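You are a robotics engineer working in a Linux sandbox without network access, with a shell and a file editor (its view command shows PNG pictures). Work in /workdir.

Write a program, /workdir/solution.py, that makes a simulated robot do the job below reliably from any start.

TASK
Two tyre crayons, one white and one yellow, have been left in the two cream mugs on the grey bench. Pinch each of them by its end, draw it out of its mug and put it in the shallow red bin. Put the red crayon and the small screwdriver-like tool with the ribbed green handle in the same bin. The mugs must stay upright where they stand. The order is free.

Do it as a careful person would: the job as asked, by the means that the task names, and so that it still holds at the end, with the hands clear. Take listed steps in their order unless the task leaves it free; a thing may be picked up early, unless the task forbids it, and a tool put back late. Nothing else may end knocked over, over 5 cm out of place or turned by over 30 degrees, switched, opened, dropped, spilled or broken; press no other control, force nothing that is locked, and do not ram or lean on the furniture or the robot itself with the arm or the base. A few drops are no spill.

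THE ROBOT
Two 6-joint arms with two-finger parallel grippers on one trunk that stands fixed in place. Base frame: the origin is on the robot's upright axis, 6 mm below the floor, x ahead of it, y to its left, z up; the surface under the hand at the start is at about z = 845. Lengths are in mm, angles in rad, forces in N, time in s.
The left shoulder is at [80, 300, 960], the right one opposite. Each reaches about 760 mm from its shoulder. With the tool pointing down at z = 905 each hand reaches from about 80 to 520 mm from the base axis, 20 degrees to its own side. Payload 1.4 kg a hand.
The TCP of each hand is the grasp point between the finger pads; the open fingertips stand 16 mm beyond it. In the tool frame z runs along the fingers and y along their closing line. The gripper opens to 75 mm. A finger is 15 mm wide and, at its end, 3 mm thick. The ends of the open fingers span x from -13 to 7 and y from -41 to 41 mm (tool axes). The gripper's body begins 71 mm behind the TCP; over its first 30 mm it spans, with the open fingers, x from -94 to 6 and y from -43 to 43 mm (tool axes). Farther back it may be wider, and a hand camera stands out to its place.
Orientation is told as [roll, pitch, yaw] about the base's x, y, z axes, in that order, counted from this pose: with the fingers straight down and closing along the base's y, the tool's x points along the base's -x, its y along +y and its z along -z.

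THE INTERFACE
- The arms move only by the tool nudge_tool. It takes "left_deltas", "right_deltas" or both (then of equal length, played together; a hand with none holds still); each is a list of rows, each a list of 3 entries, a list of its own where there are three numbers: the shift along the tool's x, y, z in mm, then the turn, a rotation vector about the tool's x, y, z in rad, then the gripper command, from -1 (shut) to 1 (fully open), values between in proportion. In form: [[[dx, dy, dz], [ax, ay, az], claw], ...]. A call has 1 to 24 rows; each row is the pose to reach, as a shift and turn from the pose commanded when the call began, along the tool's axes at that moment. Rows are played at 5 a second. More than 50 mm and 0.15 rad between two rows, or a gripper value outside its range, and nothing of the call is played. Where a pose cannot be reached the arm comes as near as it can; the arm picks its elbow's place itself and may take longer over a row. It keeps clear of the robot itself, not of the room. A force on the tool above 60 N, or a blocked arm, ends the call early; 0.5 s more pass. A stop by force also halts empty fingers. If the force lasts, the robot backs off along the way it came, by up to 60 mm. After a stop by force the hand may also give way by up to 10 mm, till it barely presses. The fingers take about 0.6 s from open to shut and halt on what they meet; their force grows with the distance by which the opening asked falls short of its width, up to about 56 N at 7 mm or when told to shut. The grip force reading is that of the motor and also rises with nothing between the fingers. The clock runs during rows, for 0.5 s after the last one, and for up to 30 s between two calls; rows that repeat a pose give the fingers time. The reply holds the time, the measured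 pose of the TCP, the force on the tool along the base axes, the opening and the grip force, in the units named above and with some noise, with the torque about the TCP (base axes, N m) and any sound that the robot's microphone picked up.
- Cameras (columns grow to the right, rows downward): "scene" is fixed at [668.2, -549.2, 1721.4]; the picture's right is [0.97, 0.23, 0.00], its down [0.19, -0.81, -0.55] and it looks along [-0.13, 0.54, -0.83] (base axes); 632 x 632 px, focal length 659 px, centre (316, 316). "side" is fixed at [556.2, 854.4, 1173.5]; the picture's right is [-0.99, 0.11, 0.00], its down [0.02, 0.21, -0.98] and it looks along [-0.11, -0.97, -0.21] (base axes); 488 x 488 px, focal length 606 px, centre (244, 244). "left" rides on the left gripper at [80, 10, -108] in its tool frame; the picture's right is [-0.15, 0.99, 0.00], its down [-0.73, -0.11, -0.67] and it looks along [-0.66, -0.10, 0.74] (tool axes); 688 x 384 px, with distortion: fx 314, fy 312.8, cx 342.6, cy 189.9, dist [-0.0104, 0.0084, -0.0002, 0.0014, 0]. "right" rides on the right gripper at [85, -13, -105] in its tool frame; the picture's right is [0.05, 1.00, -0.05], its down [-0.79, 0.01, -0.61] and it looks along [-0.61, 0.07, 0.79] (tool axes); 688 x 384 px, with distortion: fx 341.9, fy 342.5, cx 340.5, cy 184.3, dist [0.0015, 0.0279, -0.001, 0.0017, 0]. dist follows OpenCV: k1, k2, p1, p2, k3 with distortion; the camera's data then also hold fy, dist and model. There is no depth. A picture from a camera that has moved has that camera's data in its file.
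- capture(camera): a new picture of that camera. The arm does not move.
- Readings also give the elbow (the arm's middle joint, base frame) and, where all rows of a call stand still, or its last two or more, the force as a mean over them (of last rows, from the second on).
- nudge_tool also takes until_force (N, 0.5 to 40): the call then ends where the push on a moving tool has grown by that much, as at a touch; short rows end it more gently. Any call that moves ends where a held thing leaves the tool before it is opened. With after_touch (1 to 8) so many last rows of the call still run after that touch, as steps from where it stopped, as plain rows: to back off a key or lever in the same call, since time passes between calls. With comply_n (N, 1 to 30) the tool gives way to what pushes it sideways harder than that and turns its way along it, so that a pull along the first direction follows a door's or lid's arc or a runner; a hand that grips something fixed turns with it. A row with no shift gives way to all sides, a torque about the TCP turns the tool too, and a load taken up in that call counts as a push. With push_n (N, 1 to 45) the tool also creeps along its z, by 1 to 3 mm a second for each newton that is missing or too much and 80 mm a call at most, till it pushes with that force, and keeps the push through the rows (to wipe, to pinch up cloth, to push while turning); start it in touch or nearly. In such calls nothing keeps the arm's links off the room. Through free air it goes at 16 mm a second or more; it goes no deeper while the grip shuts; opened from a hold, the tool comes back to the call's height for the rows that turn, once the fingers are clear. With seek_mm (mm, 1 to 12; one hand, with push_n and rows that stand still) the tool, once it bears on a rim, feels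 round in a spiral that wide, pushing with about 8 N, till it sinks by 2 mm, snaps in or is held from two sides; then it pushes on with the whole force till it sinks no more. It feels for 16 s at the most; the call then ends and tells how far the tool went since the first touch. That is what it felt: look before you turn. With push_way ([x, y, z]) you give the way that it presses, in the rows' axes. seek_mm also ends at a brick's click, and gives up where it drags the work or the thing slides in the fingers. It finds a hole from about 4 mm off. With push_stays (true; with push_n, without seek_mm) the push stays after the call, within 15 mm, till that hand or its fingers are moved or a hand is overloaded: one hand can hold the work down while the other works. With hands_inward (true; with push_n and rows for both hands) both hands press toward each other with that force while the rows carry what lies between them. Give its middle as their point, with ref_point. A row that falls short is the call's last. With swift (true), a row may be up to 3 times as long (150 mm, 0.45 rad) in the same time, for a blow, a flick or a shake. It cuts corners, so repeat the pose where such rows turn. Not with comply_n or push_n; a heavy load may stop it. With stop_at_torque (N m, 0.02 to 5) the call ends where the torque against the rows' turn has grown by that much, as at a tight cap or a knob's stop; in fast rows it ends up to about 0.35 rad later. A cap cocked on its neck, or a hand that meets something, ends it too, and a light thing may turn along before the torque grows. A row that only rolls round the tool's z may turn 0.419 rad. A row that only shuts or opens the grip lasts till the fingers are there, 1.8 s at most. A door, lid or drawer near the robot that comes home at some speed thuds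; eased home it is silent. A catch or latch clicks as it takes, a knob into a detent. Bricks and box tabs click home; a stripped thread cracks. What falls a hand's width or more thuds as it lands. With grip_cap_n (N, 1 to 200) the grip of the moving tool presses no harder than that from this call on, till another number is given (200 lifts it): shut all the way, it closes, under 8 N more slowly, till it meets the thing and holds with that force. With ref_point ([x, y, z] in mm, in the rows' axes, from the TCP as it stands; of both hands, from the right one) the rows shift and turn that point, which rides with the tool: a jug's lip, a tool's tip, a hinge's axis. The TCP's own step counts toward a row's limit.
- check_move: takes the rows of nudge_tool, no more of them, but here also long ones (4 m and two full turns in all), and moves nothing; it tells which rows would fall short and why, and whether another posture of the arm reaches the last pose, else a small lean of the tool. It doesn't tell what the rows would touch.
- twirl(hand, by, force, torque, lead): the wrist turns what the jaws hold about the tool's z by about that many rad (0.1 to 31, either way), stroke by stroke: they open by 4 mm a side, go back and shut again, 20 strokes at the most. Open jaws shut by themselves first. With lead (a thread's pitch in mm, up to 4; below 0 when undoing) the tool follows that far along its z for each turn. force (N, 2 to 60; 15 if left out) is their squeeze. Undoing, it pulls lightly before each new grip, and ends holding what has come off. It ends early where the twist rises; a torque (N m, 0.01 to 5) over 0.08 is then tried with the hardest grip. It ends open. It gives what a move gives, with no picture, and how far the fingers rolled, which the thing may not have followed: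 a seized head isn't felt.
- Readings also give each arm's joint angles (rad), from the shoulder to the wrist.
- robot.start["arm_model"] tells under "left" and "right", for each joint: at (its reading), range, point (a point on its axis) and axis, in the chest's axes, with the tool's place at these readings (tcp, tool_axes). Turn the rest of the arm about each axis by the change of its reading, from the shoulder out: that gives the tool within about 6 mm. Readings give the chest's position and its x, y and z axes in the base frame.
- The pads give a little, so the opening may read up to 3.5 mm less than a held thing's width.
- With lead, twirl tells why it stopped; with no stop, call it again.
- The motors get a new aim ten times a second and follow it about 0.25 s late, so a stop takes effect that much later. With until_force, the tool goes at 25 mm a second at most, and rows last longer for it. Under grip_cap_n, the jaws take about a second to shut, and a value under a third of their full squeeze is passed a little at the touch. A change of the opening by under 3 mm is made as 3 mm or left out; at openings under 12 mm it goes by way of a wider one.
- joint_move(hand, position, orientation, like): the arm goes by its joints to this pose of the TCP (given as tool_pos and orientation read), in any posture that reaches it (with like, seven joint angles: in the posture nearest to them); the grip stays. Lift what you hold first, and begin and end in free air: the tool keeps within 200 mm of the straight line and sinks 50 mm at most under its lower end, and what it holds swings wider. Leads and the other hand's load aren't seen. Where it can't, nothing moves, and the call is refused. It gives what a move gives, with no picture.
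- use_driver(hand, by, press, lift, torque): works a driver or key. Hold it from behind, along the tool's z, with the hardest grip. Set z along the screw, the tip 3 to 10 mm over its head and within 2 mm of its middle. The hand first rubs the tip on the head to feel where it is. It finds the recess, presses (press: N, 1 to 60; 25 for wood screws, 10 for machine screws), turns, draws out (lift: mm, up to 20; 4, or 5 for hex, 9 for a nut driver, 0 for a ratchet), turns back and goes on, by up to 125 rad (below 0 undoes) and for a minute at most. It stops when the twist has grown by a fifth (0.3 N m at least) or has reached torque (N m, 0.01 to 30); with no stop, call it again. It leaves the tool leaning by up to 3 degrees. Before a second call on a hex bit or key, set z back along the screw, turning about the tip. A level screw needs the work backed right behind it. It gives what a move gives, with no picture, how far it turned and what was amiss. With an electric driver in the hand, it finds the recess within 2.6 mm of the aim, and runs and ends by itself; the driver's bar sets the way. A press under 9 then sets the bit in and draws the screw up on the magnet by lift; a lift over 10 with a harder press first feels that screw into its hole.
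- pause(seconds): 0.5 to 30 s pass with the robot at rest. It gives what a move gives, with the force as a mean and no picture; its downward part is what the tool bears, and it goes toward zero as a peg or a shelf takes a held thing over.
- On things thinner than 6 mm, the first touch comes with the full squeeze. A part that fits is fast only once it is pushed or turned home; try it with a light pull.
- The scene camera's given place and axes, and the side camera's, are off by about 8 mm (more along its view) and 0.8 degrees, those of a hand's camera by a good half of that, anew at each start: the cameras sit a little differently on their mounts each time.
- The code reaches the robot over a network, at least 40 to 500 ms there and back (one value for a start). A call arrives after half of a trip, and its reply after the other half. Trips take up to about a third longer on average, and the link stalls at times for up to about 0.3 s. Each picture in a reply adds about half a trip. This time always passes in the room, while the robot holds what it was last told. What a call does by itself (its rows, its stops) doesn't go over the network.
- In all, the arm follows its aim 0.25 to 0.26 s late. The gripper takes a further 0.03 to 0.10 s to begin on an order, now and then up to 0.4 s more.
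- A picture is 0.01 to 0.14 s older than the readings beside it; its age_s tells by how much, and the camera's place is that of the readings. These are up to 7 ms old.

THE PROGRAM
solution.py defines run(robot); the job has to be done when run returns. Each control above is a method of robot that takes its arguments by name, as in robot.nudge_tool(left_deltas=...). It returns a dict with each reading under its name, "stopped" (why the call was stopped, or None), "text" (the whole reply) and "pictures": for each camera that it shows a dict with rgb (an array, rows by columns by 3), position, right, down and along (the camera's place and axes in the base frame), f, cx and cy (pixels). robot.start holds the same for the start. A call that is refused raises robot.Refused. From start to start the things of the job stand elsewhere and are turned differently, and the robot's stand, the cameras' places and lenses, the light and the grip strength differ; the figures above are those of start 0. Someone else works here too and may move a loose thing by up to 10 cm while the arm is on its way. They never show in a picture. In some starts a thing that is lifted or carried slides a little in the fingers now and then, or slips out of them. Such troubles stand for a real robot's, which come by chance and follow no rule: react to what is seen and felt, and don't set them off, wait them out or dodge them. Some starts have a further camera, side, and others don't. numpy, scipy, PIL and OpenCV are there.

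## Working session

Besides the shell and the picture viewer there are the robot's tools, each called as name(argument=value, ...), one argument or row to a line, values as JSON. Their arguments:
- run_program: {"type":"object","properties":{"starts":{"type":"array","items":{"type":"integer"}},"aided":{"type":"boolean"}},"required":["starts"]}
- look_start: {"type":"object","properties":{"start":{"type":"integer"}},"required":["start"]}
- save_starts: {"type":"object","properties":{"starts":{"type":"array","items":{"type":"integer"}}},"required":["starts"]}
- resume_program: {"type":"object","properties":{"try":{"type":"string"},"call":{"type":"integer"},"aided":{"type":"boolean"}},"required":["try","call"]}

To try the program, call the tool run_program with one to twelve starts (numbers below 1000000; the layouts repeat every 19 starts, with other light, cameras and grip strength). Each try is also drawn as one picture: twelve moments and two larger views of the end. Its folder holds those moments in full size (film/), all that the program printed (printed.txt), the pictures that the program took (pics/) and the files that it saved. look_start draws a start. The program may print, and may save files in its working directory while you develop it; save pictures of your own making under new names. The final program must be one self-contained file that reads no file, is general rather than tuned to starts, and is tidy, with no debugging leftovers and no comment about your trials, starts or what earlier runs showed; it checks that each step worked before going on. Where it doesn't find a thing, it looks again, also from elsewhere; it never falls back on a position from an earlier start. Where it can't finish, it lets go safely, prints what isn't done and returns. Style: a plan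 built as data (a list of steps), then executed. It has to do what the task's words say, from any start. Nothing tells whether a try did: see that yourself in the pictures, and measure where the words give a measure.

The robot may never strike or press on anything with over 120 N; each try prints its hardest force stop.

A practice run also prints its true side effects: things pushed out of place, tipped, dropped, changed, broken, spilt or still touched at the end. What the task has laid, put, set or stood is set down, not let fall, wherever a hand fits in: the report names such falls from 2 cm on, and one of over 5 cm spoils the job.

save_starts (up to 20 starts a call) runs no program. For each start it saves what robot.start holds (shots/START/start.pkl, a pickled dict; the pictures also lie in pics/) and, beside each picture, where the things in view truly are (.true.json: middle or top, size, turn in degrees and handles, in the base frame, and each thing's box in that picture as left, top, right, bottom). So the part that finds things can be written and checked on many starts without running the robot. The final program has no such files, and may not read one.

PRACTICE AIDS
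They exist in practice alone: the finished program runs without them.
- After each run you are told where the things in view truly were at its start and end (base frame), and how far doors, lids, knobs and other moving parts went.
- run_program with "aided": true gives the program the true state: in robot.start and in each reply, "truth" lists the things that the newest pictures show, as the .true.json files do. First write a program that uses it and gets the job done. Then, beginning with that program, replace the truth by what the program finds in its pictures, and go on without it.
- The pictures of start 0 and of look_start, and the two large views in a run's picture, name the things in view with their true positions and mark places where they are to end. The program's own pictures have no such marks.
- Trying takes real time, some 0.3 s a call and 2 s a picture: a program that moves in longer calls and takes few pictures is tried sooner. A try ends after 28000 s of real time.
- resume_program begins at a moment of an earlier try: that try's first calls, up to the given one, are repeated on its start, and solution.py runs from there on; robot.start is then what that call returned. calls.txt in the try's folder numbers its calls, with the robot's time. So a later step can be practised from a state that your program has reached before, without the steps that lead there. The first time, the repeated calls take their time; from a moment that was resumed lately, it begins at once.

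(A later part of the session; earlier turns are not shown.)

```bash
cd /workdir && ls runs/002_start0 runs/002_start0/* | head -40; cut -c1-400 runs/002_start0/printed.txt | head -60; head -12 runs/002_start0/calls.txt | cut -c1-200
```

```text
runs/002_start0/calls.txt
runs/002_start0/film.png
runs/002_start0/log.pkl
runs/002_start0/printed.txt
runs/002_start0/solution.py

runs/002_start0:
calls.txt
film
film.png
log.pkl
pics
printed.txt
solution.py

runs/002_start0/film:
00_0s.png
01_9s.png
02_13s.png
03_19s.png
04_23s.png
05_33s.png
06_37s.png
07_47s.png
08_50s.png
09_57s.png
10_60s.png
11_65s.png

runs/002_start0/pics:
000_left.json
000_left.png
000_right.json
000_right.png
000_scene.json
000_scene.png
000_side.json
000_side.png
002_left.json
002_left.png
left [ 380.  300. 1050.] [0, 0, 0] -> [  3.8   1.5 -40.2] [0.005 0.01  0.   ] [1.0, 1.5, -1.1] 75.0 None 1.9 []
time_s: 1.9
left_tool_pos: [383.8, 301.5, 1009.8]
left_orientation: [0.005, 0.01, 0.0]
left_force: [1.0, 1.5, -1.1]
left_wrist_torque: [0.02, 0.0, -0.04]
left_gripper_width: 75.0
left_finger_force: 0.1
left_joint angles: [-0.002, 0.398, 0.0, 1.229, 1.525, 1.576, -0.003]
left_elbow: [182.0, 300.0, 1203.0]
left hand out of reach, approached as far as the arm can: row 6 (row 6: joint 4 at its end (1 is at the shoulder); short by 11.0 mm and 0.0 rad)
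right_tool_pos: [397.2, -303.2, 884.0]
right_orientation: [-0.005, 0.0, -0.002]
right_force: [0.2, 0.0, -1.5]
right_wrist_torque: [0.0, 0.02, 0.0]
right_gripper_width: 75.0
right_finger_force: 0.0
right_joint angles: [-0.005, 0.468, 0.0, 1.63, 1.044, 1.576, -0.005]
right_elbow: [198.9, -301.1, 1196.0]
left joints allow a turn about the tool's z of: [2.094, -2.094]
chest position: [-0.0, 0.0, 959.9]
chest axes: [[1.0, 0.0, 0.0], [0.0, 1.0, 0.0], [0.0, 0.0, 1.0]]
dict_keys(['stopped', 'text', 'time_s', 'left_tool_pos', 'left_orientation', 'left_force', 'left_wrist_torque', 'left_gripper_width', 'left_finger_force', 'left_joint angles', 'left_elbow', 'left hand out of reach, approached as far as the arm can', 'right_tool_pos', 'right_orientation', 'right_force', 'right_wrist_torque', 'right_gripper_width', 'right_finger_force', 'right_joint angles', 'right_
taken dict_keys(['stopped', 'text', 'taken', 'truth', 'pictures'])
right [ 380. -300. 1050.] [0, 0, 0] -> [  3.5  -2.9 -39.3] [-0.004  0.011 -0.002] [5.8, -0.2, 2.0] 75.0 None 4.5 []
{'stopped': None, 'text': 'left hand would fall short: row 1, 2 (row 1: joint 4 at its end (1 is at the shoulder); short by 91.0 mm and 0.0 rad; no clear posture reaches the last pose from here)', 'left hand would fall short': 'row 1, 2 (row 1: joint 4 at its end (1 is at the shoulder); short by 91.0 mm and 0.0 rad; no clear posture reaches the last pose from here)', 'truth': [{'name': 'tyre crayo
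left [ 480.  230. 1080.] [0, -0.3, -0.2] -> [  2.8   2.2 -31.9] [ 0.003 -0.011  0.008] [-7.1, 1.4, -3.5] 75.0 None 7.9 []
left [ 560.  220. 1030.] [0, -0.6, -0.2] -> [  2.9  -0.6 -39.6] [0.002 0.012 0.004] [5.2, -1.6, 1.7] 75.0 None 11.7 []
left [ 570.  205. 1000.] [0, -0.7, -0.2] -> [  2.6   1.  -41.2] [ 0.002  0.015 -0.001] [4.4, -0.3, 0.9] 38.0 None 14.9 []
left [ 570.  205. 1000.] [0, -0.7, -0.2] -> [  4.5   1.9 -38.9] [ 0.007  0.004 -0.001] [4.5, 0.1, 1.2] 0.0 None 18.2 []
left [ 500.  230. 1000.] [0, -0.3, -0.2] -> [  2.7  -1.5 -32.4] [ 0.002 -0.011  0.003] [-4.9, -0.9, -2.9] 75.0 None 21.8 []
left [490. 235. 900.] [0, -0.1, 0.9] -> [  7.1  -3.8 -26.1] [-0.03  -0.008 -0.01 ] [-0.6, -0.6, 2.2] 38.0 None 27.1 []
left [ 490.  235. 1020.] [0, -0.3, 0] -> [  3.5   3.7 -43.4] [0.012 0.014 0.01 ] [-0.3, 0.8, -2.3] 75.0 None 31.9 []
left [ 590.   90. 1020.] [0, -0.7, -0.4] -> [  0.6   3.5 -31.8] [ 0.006 -0.002  0.005] [-7.6, 2.8, -2.2] 75.0 None 36.4 []
left [ 380.  300. 1050.] [0, 0, 0] -> [  4.9  -3.1 -38.5] [-0.004  0.003  0.   ] [4.6, 0.3, 2.1] 75.0 None 41.6 []
right [ 520. -180. 1080.] [0, -0.45, 0.3] -> [  2.6  -1.  -30.6] [-0.003 -0.011 -0.008] [-6.3, -1.8, -3.6] 75.0 None 46.0 []
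right [ 600. -150. 1040.] [0, -0.8, 0.3] -> [  3.2  -5.3 -40.6] [-0.014  0.013  0.005] [6.7, 2.5, 1.1] 75.0 None 49.2 []
right [ 660. -140.  990.] [0, -1.05, 0.3] -> [  1.6   0.1 -24.1] [-0.01  -0.013  0.007] [0.3, 0.9, 2.6] 38.0 None 52.3 []
right [ 560. -280. 1000.] [0, -0.5, 0] -> [  3.    1.5 -30.4] [-0.005 -0.011  0.009] [-2.0, -0.2, -2.3] 75.0 None 56.0 []
right [ 650. -280.  920.] [0, -0.8, 0] -> [  5.3   1.1 -24.9] [ 0.    -0.017  0.002] [1.1, 0.9, 1.0] 75.0 None 59.3 []
right [ 380. -300. 1050.] [0, 0, 0] -> [  3.9   0.9 -39.7] [-0.005  0.009 -0.002] [1.4, 0.5, -1.9] 75.0 None 64.2 []
1 1.9 s nudge_tool
2 2.3 s capture
3 4.5 s nudge_tool
4 4.9 s capture
5 5.4 s check_move
6 7.9 s nudge_tool
7 8.2 s capture
8 8.7 s capture
9 9.2 s capture
10 11.7 s nudge_tool
11 12.0 s capture
12 12.6 s capture
```

View /workdir/runs/002_start0/film.png

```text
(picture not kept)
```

```bash
cd /workdir && cat > dev/mont.py <<'EOF'
import sys,cv2,numpy as np,os
def mont(ims,cols,out,labels=None,scale=1):
    H=max(i.shape[0] for i in ims);W=max(i.shape[1] for i in ims)
    a=[]
    for k,i in enumerate(ims):
        c=np.zeros((H,W,3),np.uint8);c[:i.shape[0],:i.shape[1]]=i
        c=cv2.resize(c,None,fx=scale,fy=scale,interpolation=cv2.INTER_AREA if scale<1 else cv2.INTER_CUBIC)
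        if labels: cv2.putText(c,labels[k],(4,16),0,.5,(0,255,255),1)
        a.append(c)
    while len(a)%cols:a.append(np.zeros_like(a[0]))
    cv2.imwrite(out,np.vstack([np.hstack(a[r:r+cols]) for r in range(0,len(a),cols)]))
if __name__=='__main__':
    cols=int(sys.argv[1]);sc=float(sys.argv[2]);fs=sys.argv[3:]
    mont([cv2.imread(f) for f in fs],cols,'/workdir/dev/a.png',[os.path.basename(f) for f in fs],sc)
EOF
python3 dev/mont.py 3 0.9 $(ls runs/002_start0/pics/*left.png | sed -n 3,10p) $(ls runs/002_start0/pics/*right.png | sed -n '3,5p;7p')
```

```text
(no output)
```

View /workdir/dev/a.png

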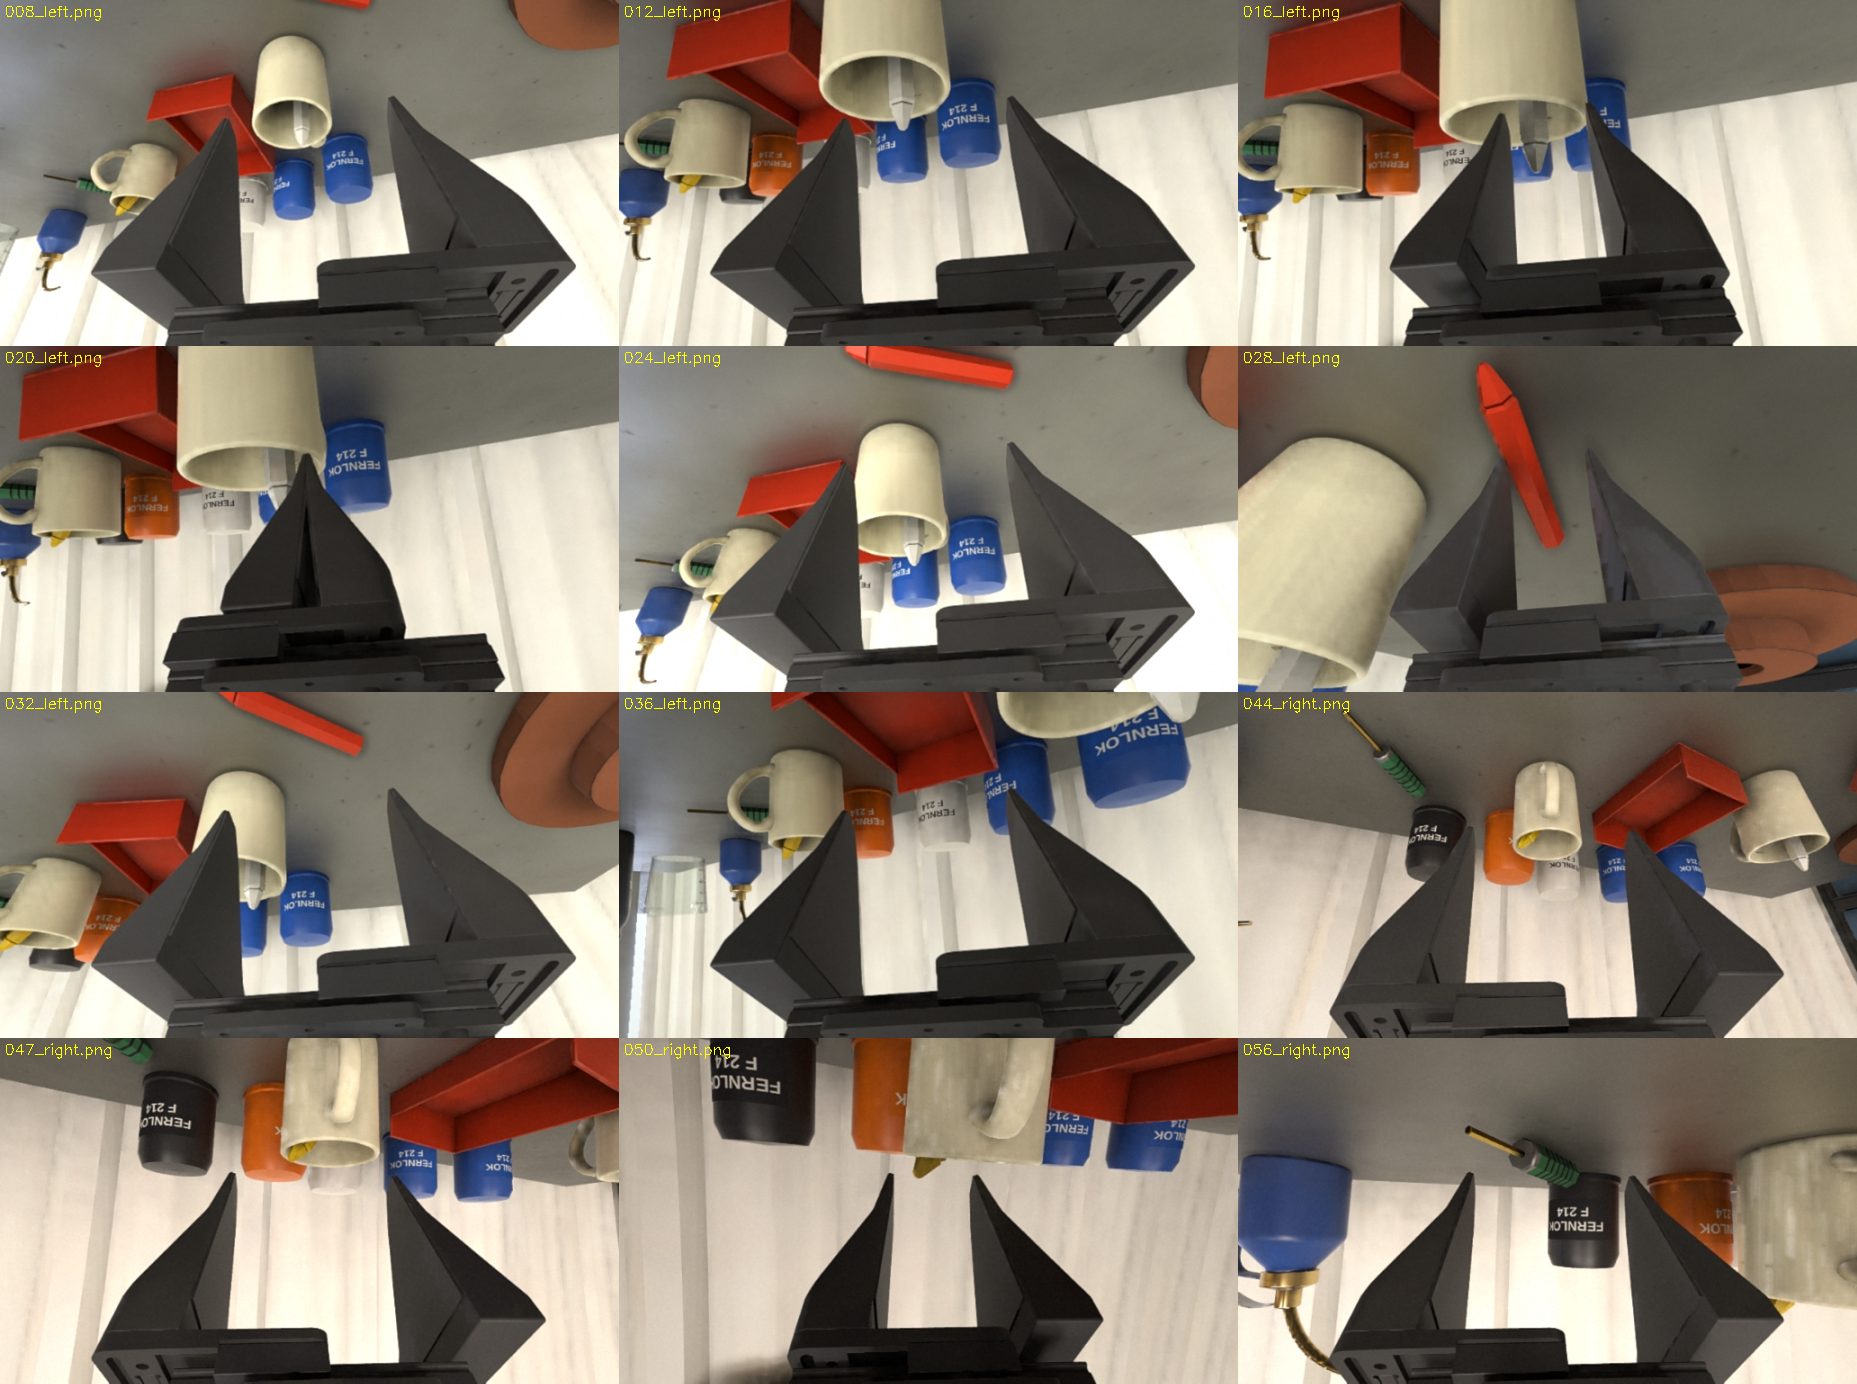

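```bash
cd /workdir && cat > dev/kin.py <<'EOF'
import pickle, numpy as np
from scipy.spatial.transform import Rotation as Rot
DOWN=np.diag([-1.,1,-1])
def pose(R,p):
    R,p=np.asarray(R,float),np.asarray(p,float)
    T=np.zeros(np.broadcast_shapes(R.shape[:-2],p.shape[:-1])+(4,4));T[...,:3,:3]=R;T[...,:3,3]=p;T[...,3,3]=1;return T
def turn(axis,a):
    a=np.asarray(a,float);R=np.zeros(a.shape+(3,3));i,j=(axis+1)%3,(axis+2)%3
    R[...,axis,axis]=1;R[...,i,i]=R[...,j,j]=np.cos(a);R[...,j,i]=np.sin(a);R[...,i,j]=-np.sin(a);return R
def R_of(o): return Rot.from_euler('xyz',o).as_matrix()@DOWN
def o_of(R): return Rot.from_matrix(R@DOWN).as_euler('xyz')
def read(r,h): return pose(R_of(r[h+'_orientation']),r[h+'_tool_pos'])
class Kin:
    def __init__(s,st,h):
        m=st['arm_model'][h];P=np.array(m['point'])+st['chest position'];at=m['at']
        s.base=np.array([P[0,0],P[0,1],P[1,2]]);s.out=np.hypot(*(P[1]-P[0])[:2])
        s.L1=np.linalg.norm(P[3]-P[1]);f=P[4]-P[3];s.L2=np.linalg.norm(f)
        s.crook=at[1]+at[3]-np.arctan2(np.hypot(f[0],f[1]),f[2])
        ax=np.array(m['axis'][6]);W=P[6]+ax*((P[5]-P[6])@ax);s.L3=np.linalg.norm(W-P[4])
        s.w=np.array(m['tool_axes'])@(W-np.array(m['tcp'])-st['chest position'])
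    def fk(s,q):
        q=np.asarray(q,float);a=q[...,1];b=a+q[...,2]-s.crook;c=a+q[...,2]+q[...,3]
        r=s.out+s.L1*np.sin(a)+s.L2*np.sin(b)+s.L3*np.sin(c);z=s.L1*np.cos(a)+s.L2*np.cos(b)+s.L3*np.cos(c)
        W=s.base+np.stack([r*np.cos(q[...,0]),r*np.sin(q[...,0]),z],-1)
        R=turn(2,q[...,0])@turn(1,c)@turn(0,q[...,4])@turn(2,q[...,5])
        return pose(R,W-R@s.w)
    def ik(s,T):
        R=T[...,:3,:3];W=T[...,:3,3]+R@s.w-s.base;yaw=np.arctan2(W[...,1],W[...,0]);M=turn(2,-yaw)@R
        c=np.arctan2(M[...,0,2],M[...,2,2])%(2*np.pi);side=-np.arcsin(np.clip(M[...,1,2],-1,1));roll=np.arctan2(M[...,1,0],M[...,1,1])
        r=np.hypot(W[...,0],W[...,1])-s.out-s.L3*np.sin(c);z=W[...,2]-s.L3*np.cos(c)
        e=np.arccos(np.clip((r*r+z*z-s.L1**2-s.L2**2)/(2*s.L1*s.L2),-1,1))
        a=np.arctan2(r,z)-np.arctan2(s.L2*np.sin(e),s.L1+s.L2*np.cos(e))
        return np.stack([yaw,a,e+s.crook,c-a-e-s.crook,side,roll],-1)
    def ok(s,q):
        return np.all((q>[-1.6,-1.2,.5,-1.48,-1.45,-2.0])&(q<[1.6,2.0,2.9,1.48,1.45,2.0]),-1)
EOF
python3 - <<'EOF'
import sys; sys.path.insert(0,'/workdir/dev')
from kin import *
np.set_printoptions(precision=4,suppress=True,linewidth=170)
L=pickle.load(open('/workdir/runs/002_start0/log.pkl','rb'))
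st=L[0][2]
for s in range(4):
  for h in('left','right'):
    print(vars(Kin(pickle.load(open(f'/workdir/shots/{s}/start.pkl','rb')),h)))
for k,a,r in L:
    if k=='go':
        h=a[0];K=Kin(st,h);q=K.ik(read(r,h));j=np.delete(r[h+'_joint angles'],2);j[4]-=np.pi/2
        sg=np.array([-1,1,1,1,-1,-1]) if h=='left' else np.ones(6)
        print(h,q,q-sg*j,np.abs(K.fk(q)-read(r,h)).max().round(6))
EOF
cat > dev/exp2.py <<'EOF'
LOG=[]
def run(robot):
    np.set_printoptions(precision=4,suppress=True,linewidth=170)
    st=robot.start; LOG.append(('start',None,st)); rng=np.random.default_rng(1)
    K={h:Kin(st,h) for h in('left','right')}
    cmd={h:read(st,h) for h in K}
    def go(h,q,claw=1,hold=1):
        q0=K[h].ik(cmd[h]);T=K[h].fk(q);D=np.linalg.inv(cmd[h])@T
        n=int(max(np.linalg.norm(D[:3,3])/25,Rot.from_matrix(D[:3,:3]).magnitude()/.1,np.abs(q-q0).max()/.1))+1
        if n>22:
            go(h,(q+q0)/2,claw,0); return go(h,q,claw,hold)
        Ds=np.linalg.inv(cmd[h])@K[h].fk(np.linspace(q0,q,n+1)[1:])
        rows=[[D[:3,3].tolist(),Rot.from_matrix(D[:3,:3]).as_rotvec().tolist(),claw] for D in Ds]
        r=robot.nudge_tool(**{h+'_deltas':rows+[rows[-1]]*hold}); cmd[h]=T
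        LOG.append(('go',(h,q.copy(),claw),r))
        if r['stopped'] or any('reach' in k for k in r): print(r['text'])
        return r
    def cap(c):
        r=robot.capture(camera=c); LOG.append(('cap',c,r)); return r
    for h in K:
        T=cmd[h].copy();T[2,3]+=110;go(h,K[h].ik(T))
        q=np.array([0,.2,1.3,1.3,0,0.]);go(h,q);T=K[h].fk(q+.02)
        r=robot.joint_move(hand=h,position=T[:3,3].tolist(),orientation=o_of(T[:3,:3]).tolist());cmd[h]=T
        LOG.append(('go',(h,q+.02,1),r));print('jm',r['time_s'],q+.02-K[h].ik(read(r,h)))
    cap('scene')
    h='left';q=np.array([0,.8,1.0,.7,0,0.])
    for d in [0,.03,.004,.004,.004,0,0,-.004,-.004,-.004,-.004,-.004,-.004,-.004,-.004,-.004,-.004,0,0,.02,.01,.002,.002,.002]:
        q=q+d*np.array([1,1,1,1,1,1]);r=go(h,q);print(d,r['time_s'],q-K[h].ik(read(r,h)),r[h+'_force'])
    for k in range(2):
        r=robot.pause(seconds=3);print('pause',q-K[h].ik(read(r,h)))
    things=[t for t in st['truth'] if t['name'] in('mug','parts bin')]
    for h in K:
        pic=st['pictures'][h];C=np.linalg.inv(read(st,h))@pose(np.c_[pic['right'],pic['down'],pic['along']],pic['position'])
        top=things[0]['foot_top_z'][0]
        Q=rng.uniform([-.9,-.3,.6,0,-.7,-1.8],[.9,1.3,1.8,1.45,.7,1.8],(60000,6));T=K[h].fk(Q);W=T@C
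        good=(T[:,2,3]>top+185)&(T[:,2,3]<top+260)&(W[:,2,3]>top+190)&(T[:,0,3]>300)&(T[:,1,3]*(1 if h=='left' else -1)>-60)&(np.abs(T[:,1,3])<330)&(T[:,2,2]<-.5)
        cnt=0
        for t in things:
            p=(np.linalg.inv(W)@np.r_[t['centre'],1])[:,:3];u=p[:,0]/p[:,2];v=p[:,1]/p[:,2]
            cnt=cnt+((p[:,2]>0)&(np.abs(u)<.8)&(v>-.4)&(v<-.05))
        Q=Q[good&(cnt>=2)][:14];Q=Q[np.argsort(Q[:,5])];print(h,len(Q))
        for i,q in enumerate(Q):
            go(h,q,claw=[1,1,-1,0][i%4],hold=3);cap(h)
        go(h,np.array([.3 if h=='left' else -.1,-.2,1.5,1.3,0,0.]))
    pickle.dump(LOG,open('log.pkl','wb'))
EOF
cat dev/kin.py dev/exp2.py > solution.py
```

```text
{'base': array([ 60. , 300. , 959.9]), 'out': np.float64(20.00024999843752), 'L1': np.float64(263.99132561506633), 'L2': np.float64(252.3108598534752), 'crook': np.float64(0.24028091452747535), 'L3': np.float64(74.01060996986445), 'w': array([ -44.0672,    0.0352, -166.2758])}
{'base': array([  60. , -300. ,  959.9]), 'out': np.float64(20.00024999843752), 'L1': np.float64(264.0375920205302), 'L2': np.float64(252.28828748081034), 'crook': np.float64(0.23986639687283962), 'L3': np.float64(73.9158621111218), 'w': array([ -43.952 ,   -0.0422, -166.3719])}
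{'base': array([ 60. , 299.8, 959.9]), 'out': np.float64(20.01724256734678), 'L1': np.float64(263.9824804792925), 'L2': np.float64(252.16038546924852), 'crook': np.float64(0.24029997416920512), 'L3': np.float64(73.98004755890874), 'w': array([ -44.0055,    0.0224, -166.3887])}
{'base': array([  60. , -300.2,  959.9]), 'out': np.float64(20.00024999843752), 'L1': np.float64(264.0358309017927), 'L2': np.float64(252.30015854136911), 'crook': np.float64(0.23990962149165496), 'L3': np.float64(74.0223857284431), 'w': array([ -44.0069,   -0.0471, -166.248 ])}
{'base': array([ 60. , 300. , 960.1]), 'out': np.float64(20.0), 'L1': np.float64(264.0355657861266), 'L2': np.float64(252.209000632412), 'crook': np.float64(0.23991321077387595), 'L3': np.float64(74.02759323226829), 'w': array([ -43.9566,   -0.0337, -166.2309])}
{'base': array([  60. , -300. ,  960.1]), 'out': np.float64(20.00024999843752), 'L1': np.float64(263.9920832146298), 'L2': np.float64(252.26004439863243), 'crook': np.float64(0.2402566528820882), 'L3': np.float64(74.02565462255798), 'w': array([ -43.9865,    0.0054, -166.2511])}
{'base': array([ 59.8, 299.9, 959.9]), 'out': np.float64(20.00024999843752), 'L1': np.float64(263.9905680133289), 'L2': np.float64(252.28158870595374), 'crook': np.float64(0.24033140704616596), 'L3': np.float64(74.00939151878754), 'w': array([ -44.0326,   -0.0661, -166.2913])}
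{'base': array([  59.8, -300.1,  959.9]), 'out': np.float64(20.00024999843752), 'L1': np.float64(263.99475373575143), 'L2': np.float64(252.26828972346092), 'crook': np.float64(0.24003886626659843), 'L3': np.float64(73.94525977463887), 'w': array([ -43.9877,   -0.0223, -166.3383])}
left [ 0.0019  0.3977  1.2286  1.5252 -0.005   0.0019] [-0.0001 -0.0003 -0.0004  0.0002  0.0002 -0.0011] 0.0
right [-0.0064  0.3977  1.225   1.5299  0.004  -0.0044] [ 0.0006  0.0017 -0.002   0.0009  0.0008  0.0006] 0.0
left [-0.1594  0.6124  0.728   1.4903  0.007   0.031 ] [-0.0004  0.0014 -0.002  -0.0007  0.0002  0.    ] 0.0
left [-0.155   0.5705  1.1106  0.8728  0.0207  0.0341] [-0.      0.0015 -0.0044  0.0038 -0.0001  0.0011] 0.0
left [-0.1789  0.5213  1.3535  0.5819  0.012   0.0171] [-0.0009 -0.0007  0.0005 -0.0011  0.0002  0.0001] 0.0
left [-0.178   0.5183  1.3542  0.5732  0.0078  0.0177] [ 0.     -0.0017  0.0012 -0.0008  0.001   0.0007] 0.0
left [-0.1601  0.5877  1.1032  1.1398  0.0093  0.0352] [-0.0011 -0.0003  0.0022 -0.0012 -0.0015 -0.0018] 0.0
left [-0.1009  0.731   1.2345  1.0916 -0.0738 -0.9862] [ 0.0001 -0.002   0.0025 -0.0014 -0.0006  0.0018] 0.0
left [-0.1465  0.5753  1.0836  1.2018 -0.0559 -0.1504] [ 0.0005  0.0013 -0.0024  0.0008  0.0003  0.0016] 0.0
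left [-0.3695  0.7502  0.8732  0.8163  0.0104  0.0194] [-0.0015  0.0002  0.0022 -0.0027 -0.0014  0.0004] 0.0
left [-0.0065  0.3969  1.2217  1.526   0.004  -0.0065] [ 0.0005 -0.0011  0.0017 -0.001   0.0002 -0.0015] 0.0
right [ 0.2497  0.6946  0.6141  1.3722 -0.0158 -0.0379] [-0.0003 -0.0014  0.0051 -0.0028 -0.      0.0001] 0.0
right [ 0.257   0.6129  1.1014  0.6404 -0.02   -0.0339] [-0.     -0.0001  0.0004  0.0014  0.0008  0.0011] 0.0
right [ 0.2517  0.6783  1.309   0.0917 -0.0383 -0.0269] [ 0.0007 -0.0007 -0.      0.0007  0.0005 -0.0009] 0.0
right [0.0476 0.62   1.0878 0.9233 0.0239 0.0337] [ 0.0006  0.     -0.0032  0.0013 -0.0003 -0.0013] 0.0
right [0.0414 0.7754 1.2624 0.2871 0.0287 0.027 ] [-0.0006  0.0004 -0.0016 -0.0009 -0.0005 -0.001 ] 0.0
right [0.0043 0.3971 1.2271 1.5265 0.0049 0.0063] [ 0.0013  0.0011 -0.0019  0.0025 -0.0003 -0.0007] 0.0
```

run_program(
  starts=[7,13,4],
  aided=true,
)

```text
start 7: the program ran to its end; ended at 139 s after 92 calls; force stops 0; side effects: oil filter was pushed out of place; picture: runs/003_start7/film.png
truly, at the start (base frame, mm): tyre crayon middle [415.0, 390.0, 854.0], turned 86.0 degrees; parts bin middle [459.0, 69.0, 870.0], turned -12.0 degrees; tyre crayon middle [421.0, 235.0, 909.0], turned 97.0 degrees; valve core driver middle [468.0, -196.0, 856.0], turned -12.0 degrees; tyre crayon middle [382.0, -104.0, 909.0], turned -14.0 degrees; mug middle [409.0, 227.0, 893.0], turned 162.0 degrees; mug middle [364.0, -123.0, 893.0], turned -95.0 degrees; funnel middle [521.0, -402.0, 908.0], turned 88.0 degrees; brake disc middle [538.0, 549.0, 868.0], turned -86.0 degrees; oil filter middle [609.0, 330.0, 892.0], turned -113.0 degrees; oil filter middle [629.0, 170.0, 892.0], turned -94.0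 degrees; oil filter middle [698.0, -110.0, 892.0], turned -91.0 degrees; oil filter middle [630.0, -14.0, 892.0], turned -79.0 degrees; shop rag middle [521.0, -660.0, 847.0], its own corners [[645.0, -708.0, 846.0], [645.0, -706.0, 848.0], [406.0, -717.0, 848.0], [405.0, -719.0, 846.0]], 51% lying open
truly, at the end (base frame, mm): tyre crayon middle [415.0, 390.0, 854.0], turned 86.0 degrees; parts bin middle [459.0, 69.0, 870.0], turned -12.0 degrees; tyre crayon middle [421.0, 235.0, 909.0], turned 97.0 degrees; valve core driver middle [468.0, -196.0, 856.0], turned -12.0 degrees; tyre crayon middle [382.0, -104.0, 909.0], turned -14.0 degrees; mug middle [409.0, 227.0, 893.0], turned 162.0 degrees; mug middle [364.0, -123.0, 893.0], turned -95.0 degrees; funnel middle [521.0, -402.0, 908.0], turned 88.0 degrees; oil filter middle [561.0, 282.0, 892.0], turned -96.0 degrees; lid middle [675.0, -458.0, 1061.0], turned 141.0 degrees; brake disc middle [538.0, 549.0, 868.0], turned -86.0 degrees; motor oil bottle middle [675.0, -458.0, 957.0], turned 141.0 degrees; oil filter middle [629.0, 170.0, 892.0], turned -94.0 degrees
jm 4.8 [0.0045 0.0117 0.0055 0.005  0.005  0.0071]
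jm 9.3 [0.0039 0.0099 0.0025 0.0038 0.0057 0.0027]
0 12.6 [-0.0037  0.0337  0.0092  0.0156  0.0044 -0.0066] [-5.3, 0.8, 1.9]
0.03 13.9 [ 0.0083  0.0591  0.0353  0.0658  0.0112 -0.0046] [-0.7, -1.4, 8.4]
0.004 15.0 [ 0.0087  0.0602  0.0398  0.0792  0.0105 -0.0031] [-4.2, -2.0, 7.2]
0.004 16.1 [ 0.0102  0.0649  0.036   0.0993  0.0136 -0.0051] [-5.9, -2.2, 6.8]
0.004 17.2 [ 0.0092  0.0671  0.0429  0.1017  0.0042 -0.0116] [-7.5, -2.4, 7.0]
0 18.3 [ 0.0092  0.0671  0.0433  0.1013  0.0042 -0.0116] [-2.9, -1.6, 8.0]
0 19.3 [ 0.0092  0.0671  0.0433  0.1013  0.0042 -0.0116] [-2.9, -1.9, 7.3]
-0.004 20.4 [ 0.0054  0.0625  0.0411  0.0961  0.0003 -0.0155] [-3.0, -1.3, 8.0]
-0.004 21.5 [ 0.002   0.058   0.0388  0.0909 -0.0033 -0.019 ] [-2.4, -0.4, 8.6]
-0.004 22.6 [ 0.0005  0.0524  0.0358  0.0888 -0.0016 -0.0234] [-2.3, -0.3, 6.7]
-0.004 23.7 [ 0.0003  0.0501  0.0292  0.0891  0.0044 -0.0192] [1.4, 0.8, 7.8]
-0.004 24.8 [-0.0014  0.0434  0.0308  0.0813  0.0027 -0.0207] [-4.8, 0.5, 4.4]
-0.004 25.9 [-0.0026  0.0407  0.0253  0.0776  0.0065 -0.0182] [-4.8, 0.1, 3.8]
-0.004 26.9 [-0.0043  0.0363  0.0227  0.0717  0.0078 -0.022 ] [-3.9, 1.0, 3.4]
-0.004 28.0 [-0.0047  0.0347  0.0143  0.0708  0.0142 -0.0188] [3.6, 1.6, 5.5]
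-0.004 29.1 [-0.0088  0.0302  0.0121  0.0656  0.0088 -0.0244] [-2.1, 1.3, 1.7]
-0.004 30.2 [-0.0072  0.0258  0.011   0.056   0.0175 -0.0153] [-0.9, 1.6, 1.8]
0 31.3 [-0.0072  0.0258  0.011   0.056   0.0175 -0.0153] [-0.9, 1.2, 1.5]
0 32.4 [-0.0072  0.0258  0.011   0.056   0.0175 -0.0153] [-0.8, 1.4, 2.6]
0.02 33.5 [ 0.0055  0.0459  0.0279  0.0772  0.0288 -0.0075] [4.7, -0.3, 7.9]
0.01 34.6 [ 0.0077  0.0576  0.0338  0.091   0.0166 -0.0055] [-0.1, -0.6, 8.8]
0.002 35.6 [ 0.0098  0.0579  0.0393  0.0893  0.0183 -0.0073] [1.5, -1.5, 7.9]
0.002 36.7 [ 0.0107  0.0615  0.0371  0.0957  0.0172 -0.0053] [1.1, -1.5, 9.9]
0.002 37.8 [ 0.0119  0.0631  0.0383  0.1001  0.0187 -0.0038] [1.1, -1.3, 9.8]
pause [ 0.0119  0.0631  0.0383  0.1001  0.0187 -0.0038]
pause [ 0.0119  0.0631  0.0383  0.1001  0.0187 -0.0038]
left 14
right 14

start 13: the program ran to its end; ended at 152 s after 91 calls; force stops 0; side effects: none; picture: runs/003_start13/film.png
truly, at the start (base frame, mm): tyre crayon middle [596.0, 317.0, 855.0], turned 79.0 degrees; parts bin middle [599.0, -30.0, 870.0], turned 104.0 degrees; tyre crayon middle [462.0, 229.0, 905.0], turned 117.0 degrees; valve core driver middle [459.0, -260.0, 857.0], turned -63.0 degrees; tyre crayon middle [476.0, -46.0, 910.0], turned -97.0 degrees; mug middle [452.0, 209.0, 894.0], turned -124.0 degrees; mug middle [454.0, -31.0, 894.0], turned 178.0 degrees; funnel middle [439.0, -454.0, 909.0], turned 72.0 degrees; motor oil bottle middle [677.0, -453.0, 958.0], turned 127.0 degrees; lid middle [677.0, -453.0, 1062.0], turned 127.0 degrees; brake disc middle [587.0, 548.0, 869.0], turned -106.0 degrees; shop rag middle [508.0, -672.0, 848.0], its own corners [[629.0, -727.0, 847.0], [628.0, -724.0, 849.0], [390.0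, -722.0, 849.0], [388.0, -725.0, 847.0]], 51% lying open; oil filter middle [769.0, -187.0, 893.0], turned -69.0 degrees
truly, at the end (base frame, mm): tyre crayon middle [673.0, 252.0, 854.0], turned 66.0 degrees; parts bin middle [599.0, -30.0, 870.0], turned 104.0 degrees; tyre crayon middle [462.0, 229.0, 905.0], turned 117.0 degrees; valve core driver middle [459.0, -260.0, 857.0], turned -63.0 degrees; tyre crayon middle [476.0, -46.0, 910.0], turned -97.0 degrees; mug middle [452.0, 209.0, 894.0], turned -124.0 degrees; mug middle [454.0, -31.0, 894.0], turned 178.0 degrees; funnel middle [439.0, -454.0, 909.0], turned 72.0 degrees; lid middle [677.0, -453.0, 1062.0], turned 127.0 degrees; brake disc middle [587.0, 548.0, 869.0], turned -106.0 degrees; motor oil bottle middle [677.0, -453.0, 958.0], turned 127.0 degrees
jm 4.8 [ 0.0046  0.011  -0.0001  0.0064  0.007   0.0072]
jm 9.7 [0.0054 0.0111 0.0088 0.0033 0.0074 0.0023]
0 13.4 [-0.0039  0.0136 -0.0076 -0.0055 -0.0018 -0.0023] [-4.3, 0.5, -0.3]
0.03 14.8 [0.003  0.0114 0.005  0.0026 0.0047 0.0031] [-2.1, -0.2, 1.4]
0.004 16.0 [ 0.0038  0.0115 -0.0012  0.0024  0.0026  0.0058] [-8.3, -1.2, -0.5]
0.004 17.1 [ 0.0056  0.0104  0.0029 -0.0005  0.0093  0.0102] [-2.7, -0.2, 0.2]
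0.004 18.3 [ 0.0039  0.0109  0.0022 -0.0008  0.0022  0.0013] [-1.2, 0.0, 0.1]
0 19.5 [ 0.0039  0.0108  0.0019 -0.0004  0.0022  0.0013] [-3.0, 0.1, -0.2]
0 20.7 [ 0.0039  0.0108  0.0019 -0.0004  0.0022  0.0013] [-2.1, -0.5, 0.4]
-0.004 21.9 [-0.0001  0.007  -0.0036  0.0019 -0.002  -0.0026] [-0.4, 0.0, -0.6]
-0.004 23.0 [ 0.0005  0.0038  0.0045 -0.0058 -0.0029 -0.0007] [0.3, -0.1, 1.4]
-0.004 24.2 [-0.003  -0.0002  0.0003 -0.0065 -0.0038 -0.0059] [-5.9, -0.3, -0.1]
-0.004 25.4 [-0.0038 -0.0037  0.0024 -0.0008 -0.003  -0.0026] [3.3, 0.9, 1.0]
-0.004 26.5 [-0.0054 -0.0062 -0.0046 -0.0014 -0.0083 -0.0054] [-4.1, 0.8, -1.6]
-0.004 27.7 [-0.0036 -0.0104 -0.0015  0.003  -0.0039 -0.0017] [5.2, 0.4, 1.2]
-0.004 28.9 [-0.0042 -0.013  -0.0083  0.0015 -0.0037 -0.0054] [-0.6, 0.6, -1.6]
-0.004 30.1 [-0.0032 -0.0102 -0.0062  0.0038 -0.0017 -0.0042] [8.9, 0.0, 1.8]
-0.004 31.2 [-0.0041 -0.0146 -0.008  -0.002  -0.0025 -0.0065] [-0.2, -0.4, -1.9]
-0.004 32.5 [-0.004  -0.0126 -0.0058  0.0007 -0.0056 -0.0086] [1.7, 1.5, -0.9]
0 33.6 [-0.004  -0.0126 -0.0058  0.0007 -0.0056 -0.0086] [3.4, -0.3, 0.3]
0 34.8 [-0.004  -0.0126 -0.0058  0.0007 -0.0056 -0.0086] [1.8, 0.4, -0.1]
0.02 36.0 [0.0064 0.0027 0.0091 0.0023 0.0024 0.0032] [1.6, -0.5, 0.7]
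0.01 37.1 [ 0.0038  0.0124  0.007  -0.0004  0.0049  0.0082] [-2.1, -0.5, 0.1]
0.002 38.4 [0.0049 0.0118 0.0008 0.0041 0.0049 0.0034] [-2.3, -0.7, -0.3]
0.002 39.5 [ 0.005   0.0103  0.0008 -0.0043  0.0065  0.0052] [-6.4, -1.2, -0.3]
0.002 40.8 [ 0.0071  0.0142 -0.0008  0.0015  0.0095  0.0073] [-0.3, -0.5, 0.7]
pause [ 0.0071  0.0142 -0.0008  0.0015  0.0095  0.0073]
pause [ 0.0071  0.0142 -0.0008  0.0015  0.0095  0.0073]
left 14
right 14

start 4: the program ran to its end; ended at 166 s after 92 calls; force stops 0; side effects: none; picture: runs/003_start4/film.png
truly, at the start (base frame, mm): tyre crayon middle [509.0, 271.0, 842.0], turned 174.0 degrees; parts bin middle [577.0, 0.0, 857.0], turned -178.0 degrees; tyre crayon middle [457.0, 203.0, 897.0], turned -167.0 degrees; valve core driver middle [484.0, -241.0, 844.0], turned -155.0 degrees; tyre crayon middle [655.0, -160.0, 897.0], turned 34.0 degrees; mug middle [468.0, 191.0, 881.0], turned -102.0 degrees; mug middle [644.0, -189.0, 881.0], turned -84.0 degrees; funnel middle [516.0, -507.0, 896.0], turned 65.0 degrees; oil filter middle [733.0, -287.0, 880.0], turned -128.0 degrees; brake disc middle [589.0, 495.0, 856.0], turned -149.0 degrees; motor oil bottle middle [591.0, -614.0, 945.0], turned 72.0 degrees; lid middle [591.0, -614.0, 1049.0], turned 72.0 degrees; oil can middle [732.0, -531.0, 926.0], turned -74.0 degrees; oil filter middle [800.0, -163.0, 880.0], turned -124.0 degrees
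truly, at the end (base frame, mm): tyre crayon middle [509.0, 271.0, 842.0], turned 174.0 degrees; parts bin middle [577.0, 0.0, 857.0], turned -178.0 degrees; tyre crayon middle [457.0, 203.0, 897.0], turned -167.0 degrees; valve core driver middle [484.0, -241.0, 844.0], turned -155.0 degrees; tyre crayon middle [655.0, -160.0, 897.0], turned 34.0 degrees; mug middle [468.0, 191.0, 881.0], turned -102.0 degrees; mug middle [644.0, -189.0, 881.0], turned -84.0 degrees; funnel middle [516.0, -507.0, 896.0], turned 65.0 degrees; lid middle [591.0, -614.0, 1049.0], turned 72.0 degrees; brake disc middle [589.0, 495.0, 856.0], turned -149.0 degrees; motor oil bottle middle [591.0, -614.0, 945.0], turned 72.0 degrees
jm 5.2 [0.002  0.0045 0.0066 0.002  0.0032 0.0008]
jm 10.3 [0.0055 0.0069 0.0047 0.0026 0.0039 0.0033]
0 14.3 [-0.0064  0.0054  0.0045 -0.0125 -0.0058 -0.0051] [-2.8, -0.3, 0.2]
0.03 15.9 [0.0035 0.0163 0.0009 0.0098 0.0074 0.0061] [0.0, -0.4, 2.1]
0.004 17.2 [ 0.0042  0.0136 -0.0017  0.003   0.0053  0.007 ] [-0.4, 0.0, 1.0]
0.004 18.5 [0.0027 0.0103 0.0022 0.0001 0.0027 0.0026] [-6.4, -0.8, 1.1]
0.004 19.9 [ 0.0036  0.0122 -0.0028  0.0031  0.0056  0.0071] [-2.9, -1.3, 0.6]
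0 21.2 [ 0.0036  0.0122 -0.0028  0.0031  0.0056  0.0071] [-2.5, -0.9, 0.5]
0 22.6 [ 0.0036  0.0122 -0.0028  0.0031  0.0056  0.0071] [-2.5, -0.8, 0.6]
-0.004 23.9 [ 0.0008  0.0081 -0.0065  0.0009  0.0026  0.0016] [-2.7, 0.2, -0.3]
-0.004 25.2 [-0.001   0.0018 -0.0038 -0.0045 -0.0014 -0.0022] [-4.6, 0.6, -1.3]
-0.004 26.5 [-0.0044 -0.0014 -0.0061 -0.0041 -0.0063 -0.0072] [-2.7, 0.0, -0.6]
-0.004 28.0 [-0.003  -0.0044 -0.0072  0.0025 -0.0009 -0.0029] [0.3, 0.4, -1.1]
-0.004 29.3 [-0.0053 -0.0078 -0.0094 -0.0019 -0.0051 -0.0054] [-2.6, -0.4, -2.6]
-0.004 30.6 [-0.0028 -0.0127 -0.0072 -0.004  -0.0038 -0.0055] [0.6, 0.2, -1.6]
-0.004 32.0 [-0.0025 -0.0172 -0.0025 -0.0061 -0.003  -0.0015] [4.3, 0.8, -0.3]
-0.004 33.4 [-0.004  -0.0157 -0.0072 -0.0018 -0.0055 -0.0058] [-4.7, 0.6, -3.0]
-0.004 34.7 [-0.0025 -0.015  -0.0008 -0.0039 -0.0016 -0.0051] [2.4, 0.8, -0.1]
-0.004 36.0 [-0.0053 -0.0138 -0.0057 -0.0021 -0.0031 -0.0023] [10.3, 1.1, 1.9]
0 37.3 [-0.0054 -0.0144 -0.0053 -0.0028 -0.0037 -0.0033] [3.8, 0.5, -1.5]
0 38.7 [-0.0054 -0.0144 -0.0053 -0.0028 -0.0037 -0.0033] [3.8, -0.1, -0.8]
0.02 40.0 [0.0056 0.0049 0.0019 0.0054 0.0028 0.0067] [2.7, -0.7, 2.1]
0.01 41.3 [0.0029 0.0119 0.0043 0.0026 0.0033 0.0057] [1.8, -0.4, 1.1]
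0.002 42.6 [ 0.0036  0.0175 -0.0076  0.01    0.0048  0.0066] [-0.3, -0.1, 1.3]
0.002 43.9 [ 0.0056  0.0101 -0.0009  0.0016  0.0076  0.004 ] [-4.0, 0.5, 0.1]
0.002 45.2 [ 0.0056  0.0085  0.0037 -0.0024  0.0069  0.0059] [-2.3, 0.5, 0.5]
pause [ 0.0056  0.0085  0.0037 -0.0024  0.0069  0.0059]
pause [ 0.0056  0.0085  0.0037 -0.0024  0.0069  0.0059]
left 14
right 14
```

```bash
cd /workdir && python3 -c "
import cv2,numpy as np
def c(f,x,y,w,h,k):
    im=cv2.imread('runs/002_start0/pics/'+f+'.png')[y:y+h,x:x+w]
    return cv2.resize(im,None,fx=k,fy=k,interpolation=cv2.INTER_CUBIC)[::-1,::-1]
a=[c('012_left',200,0,200,160,3),c('028_left',180,10,300,240,2),c('056_right',220,60,200,160,3),c('008_left',220,25,200,160,3),c('047_right',250,10,200,160,3),c('024_left',245,0,200,160,3)]
cv2.imwrite('dev/a.png',np.vstack([np.hstack(a[:3]),np.hstack(a[3:])]))
"
```

```text
(no output)
```

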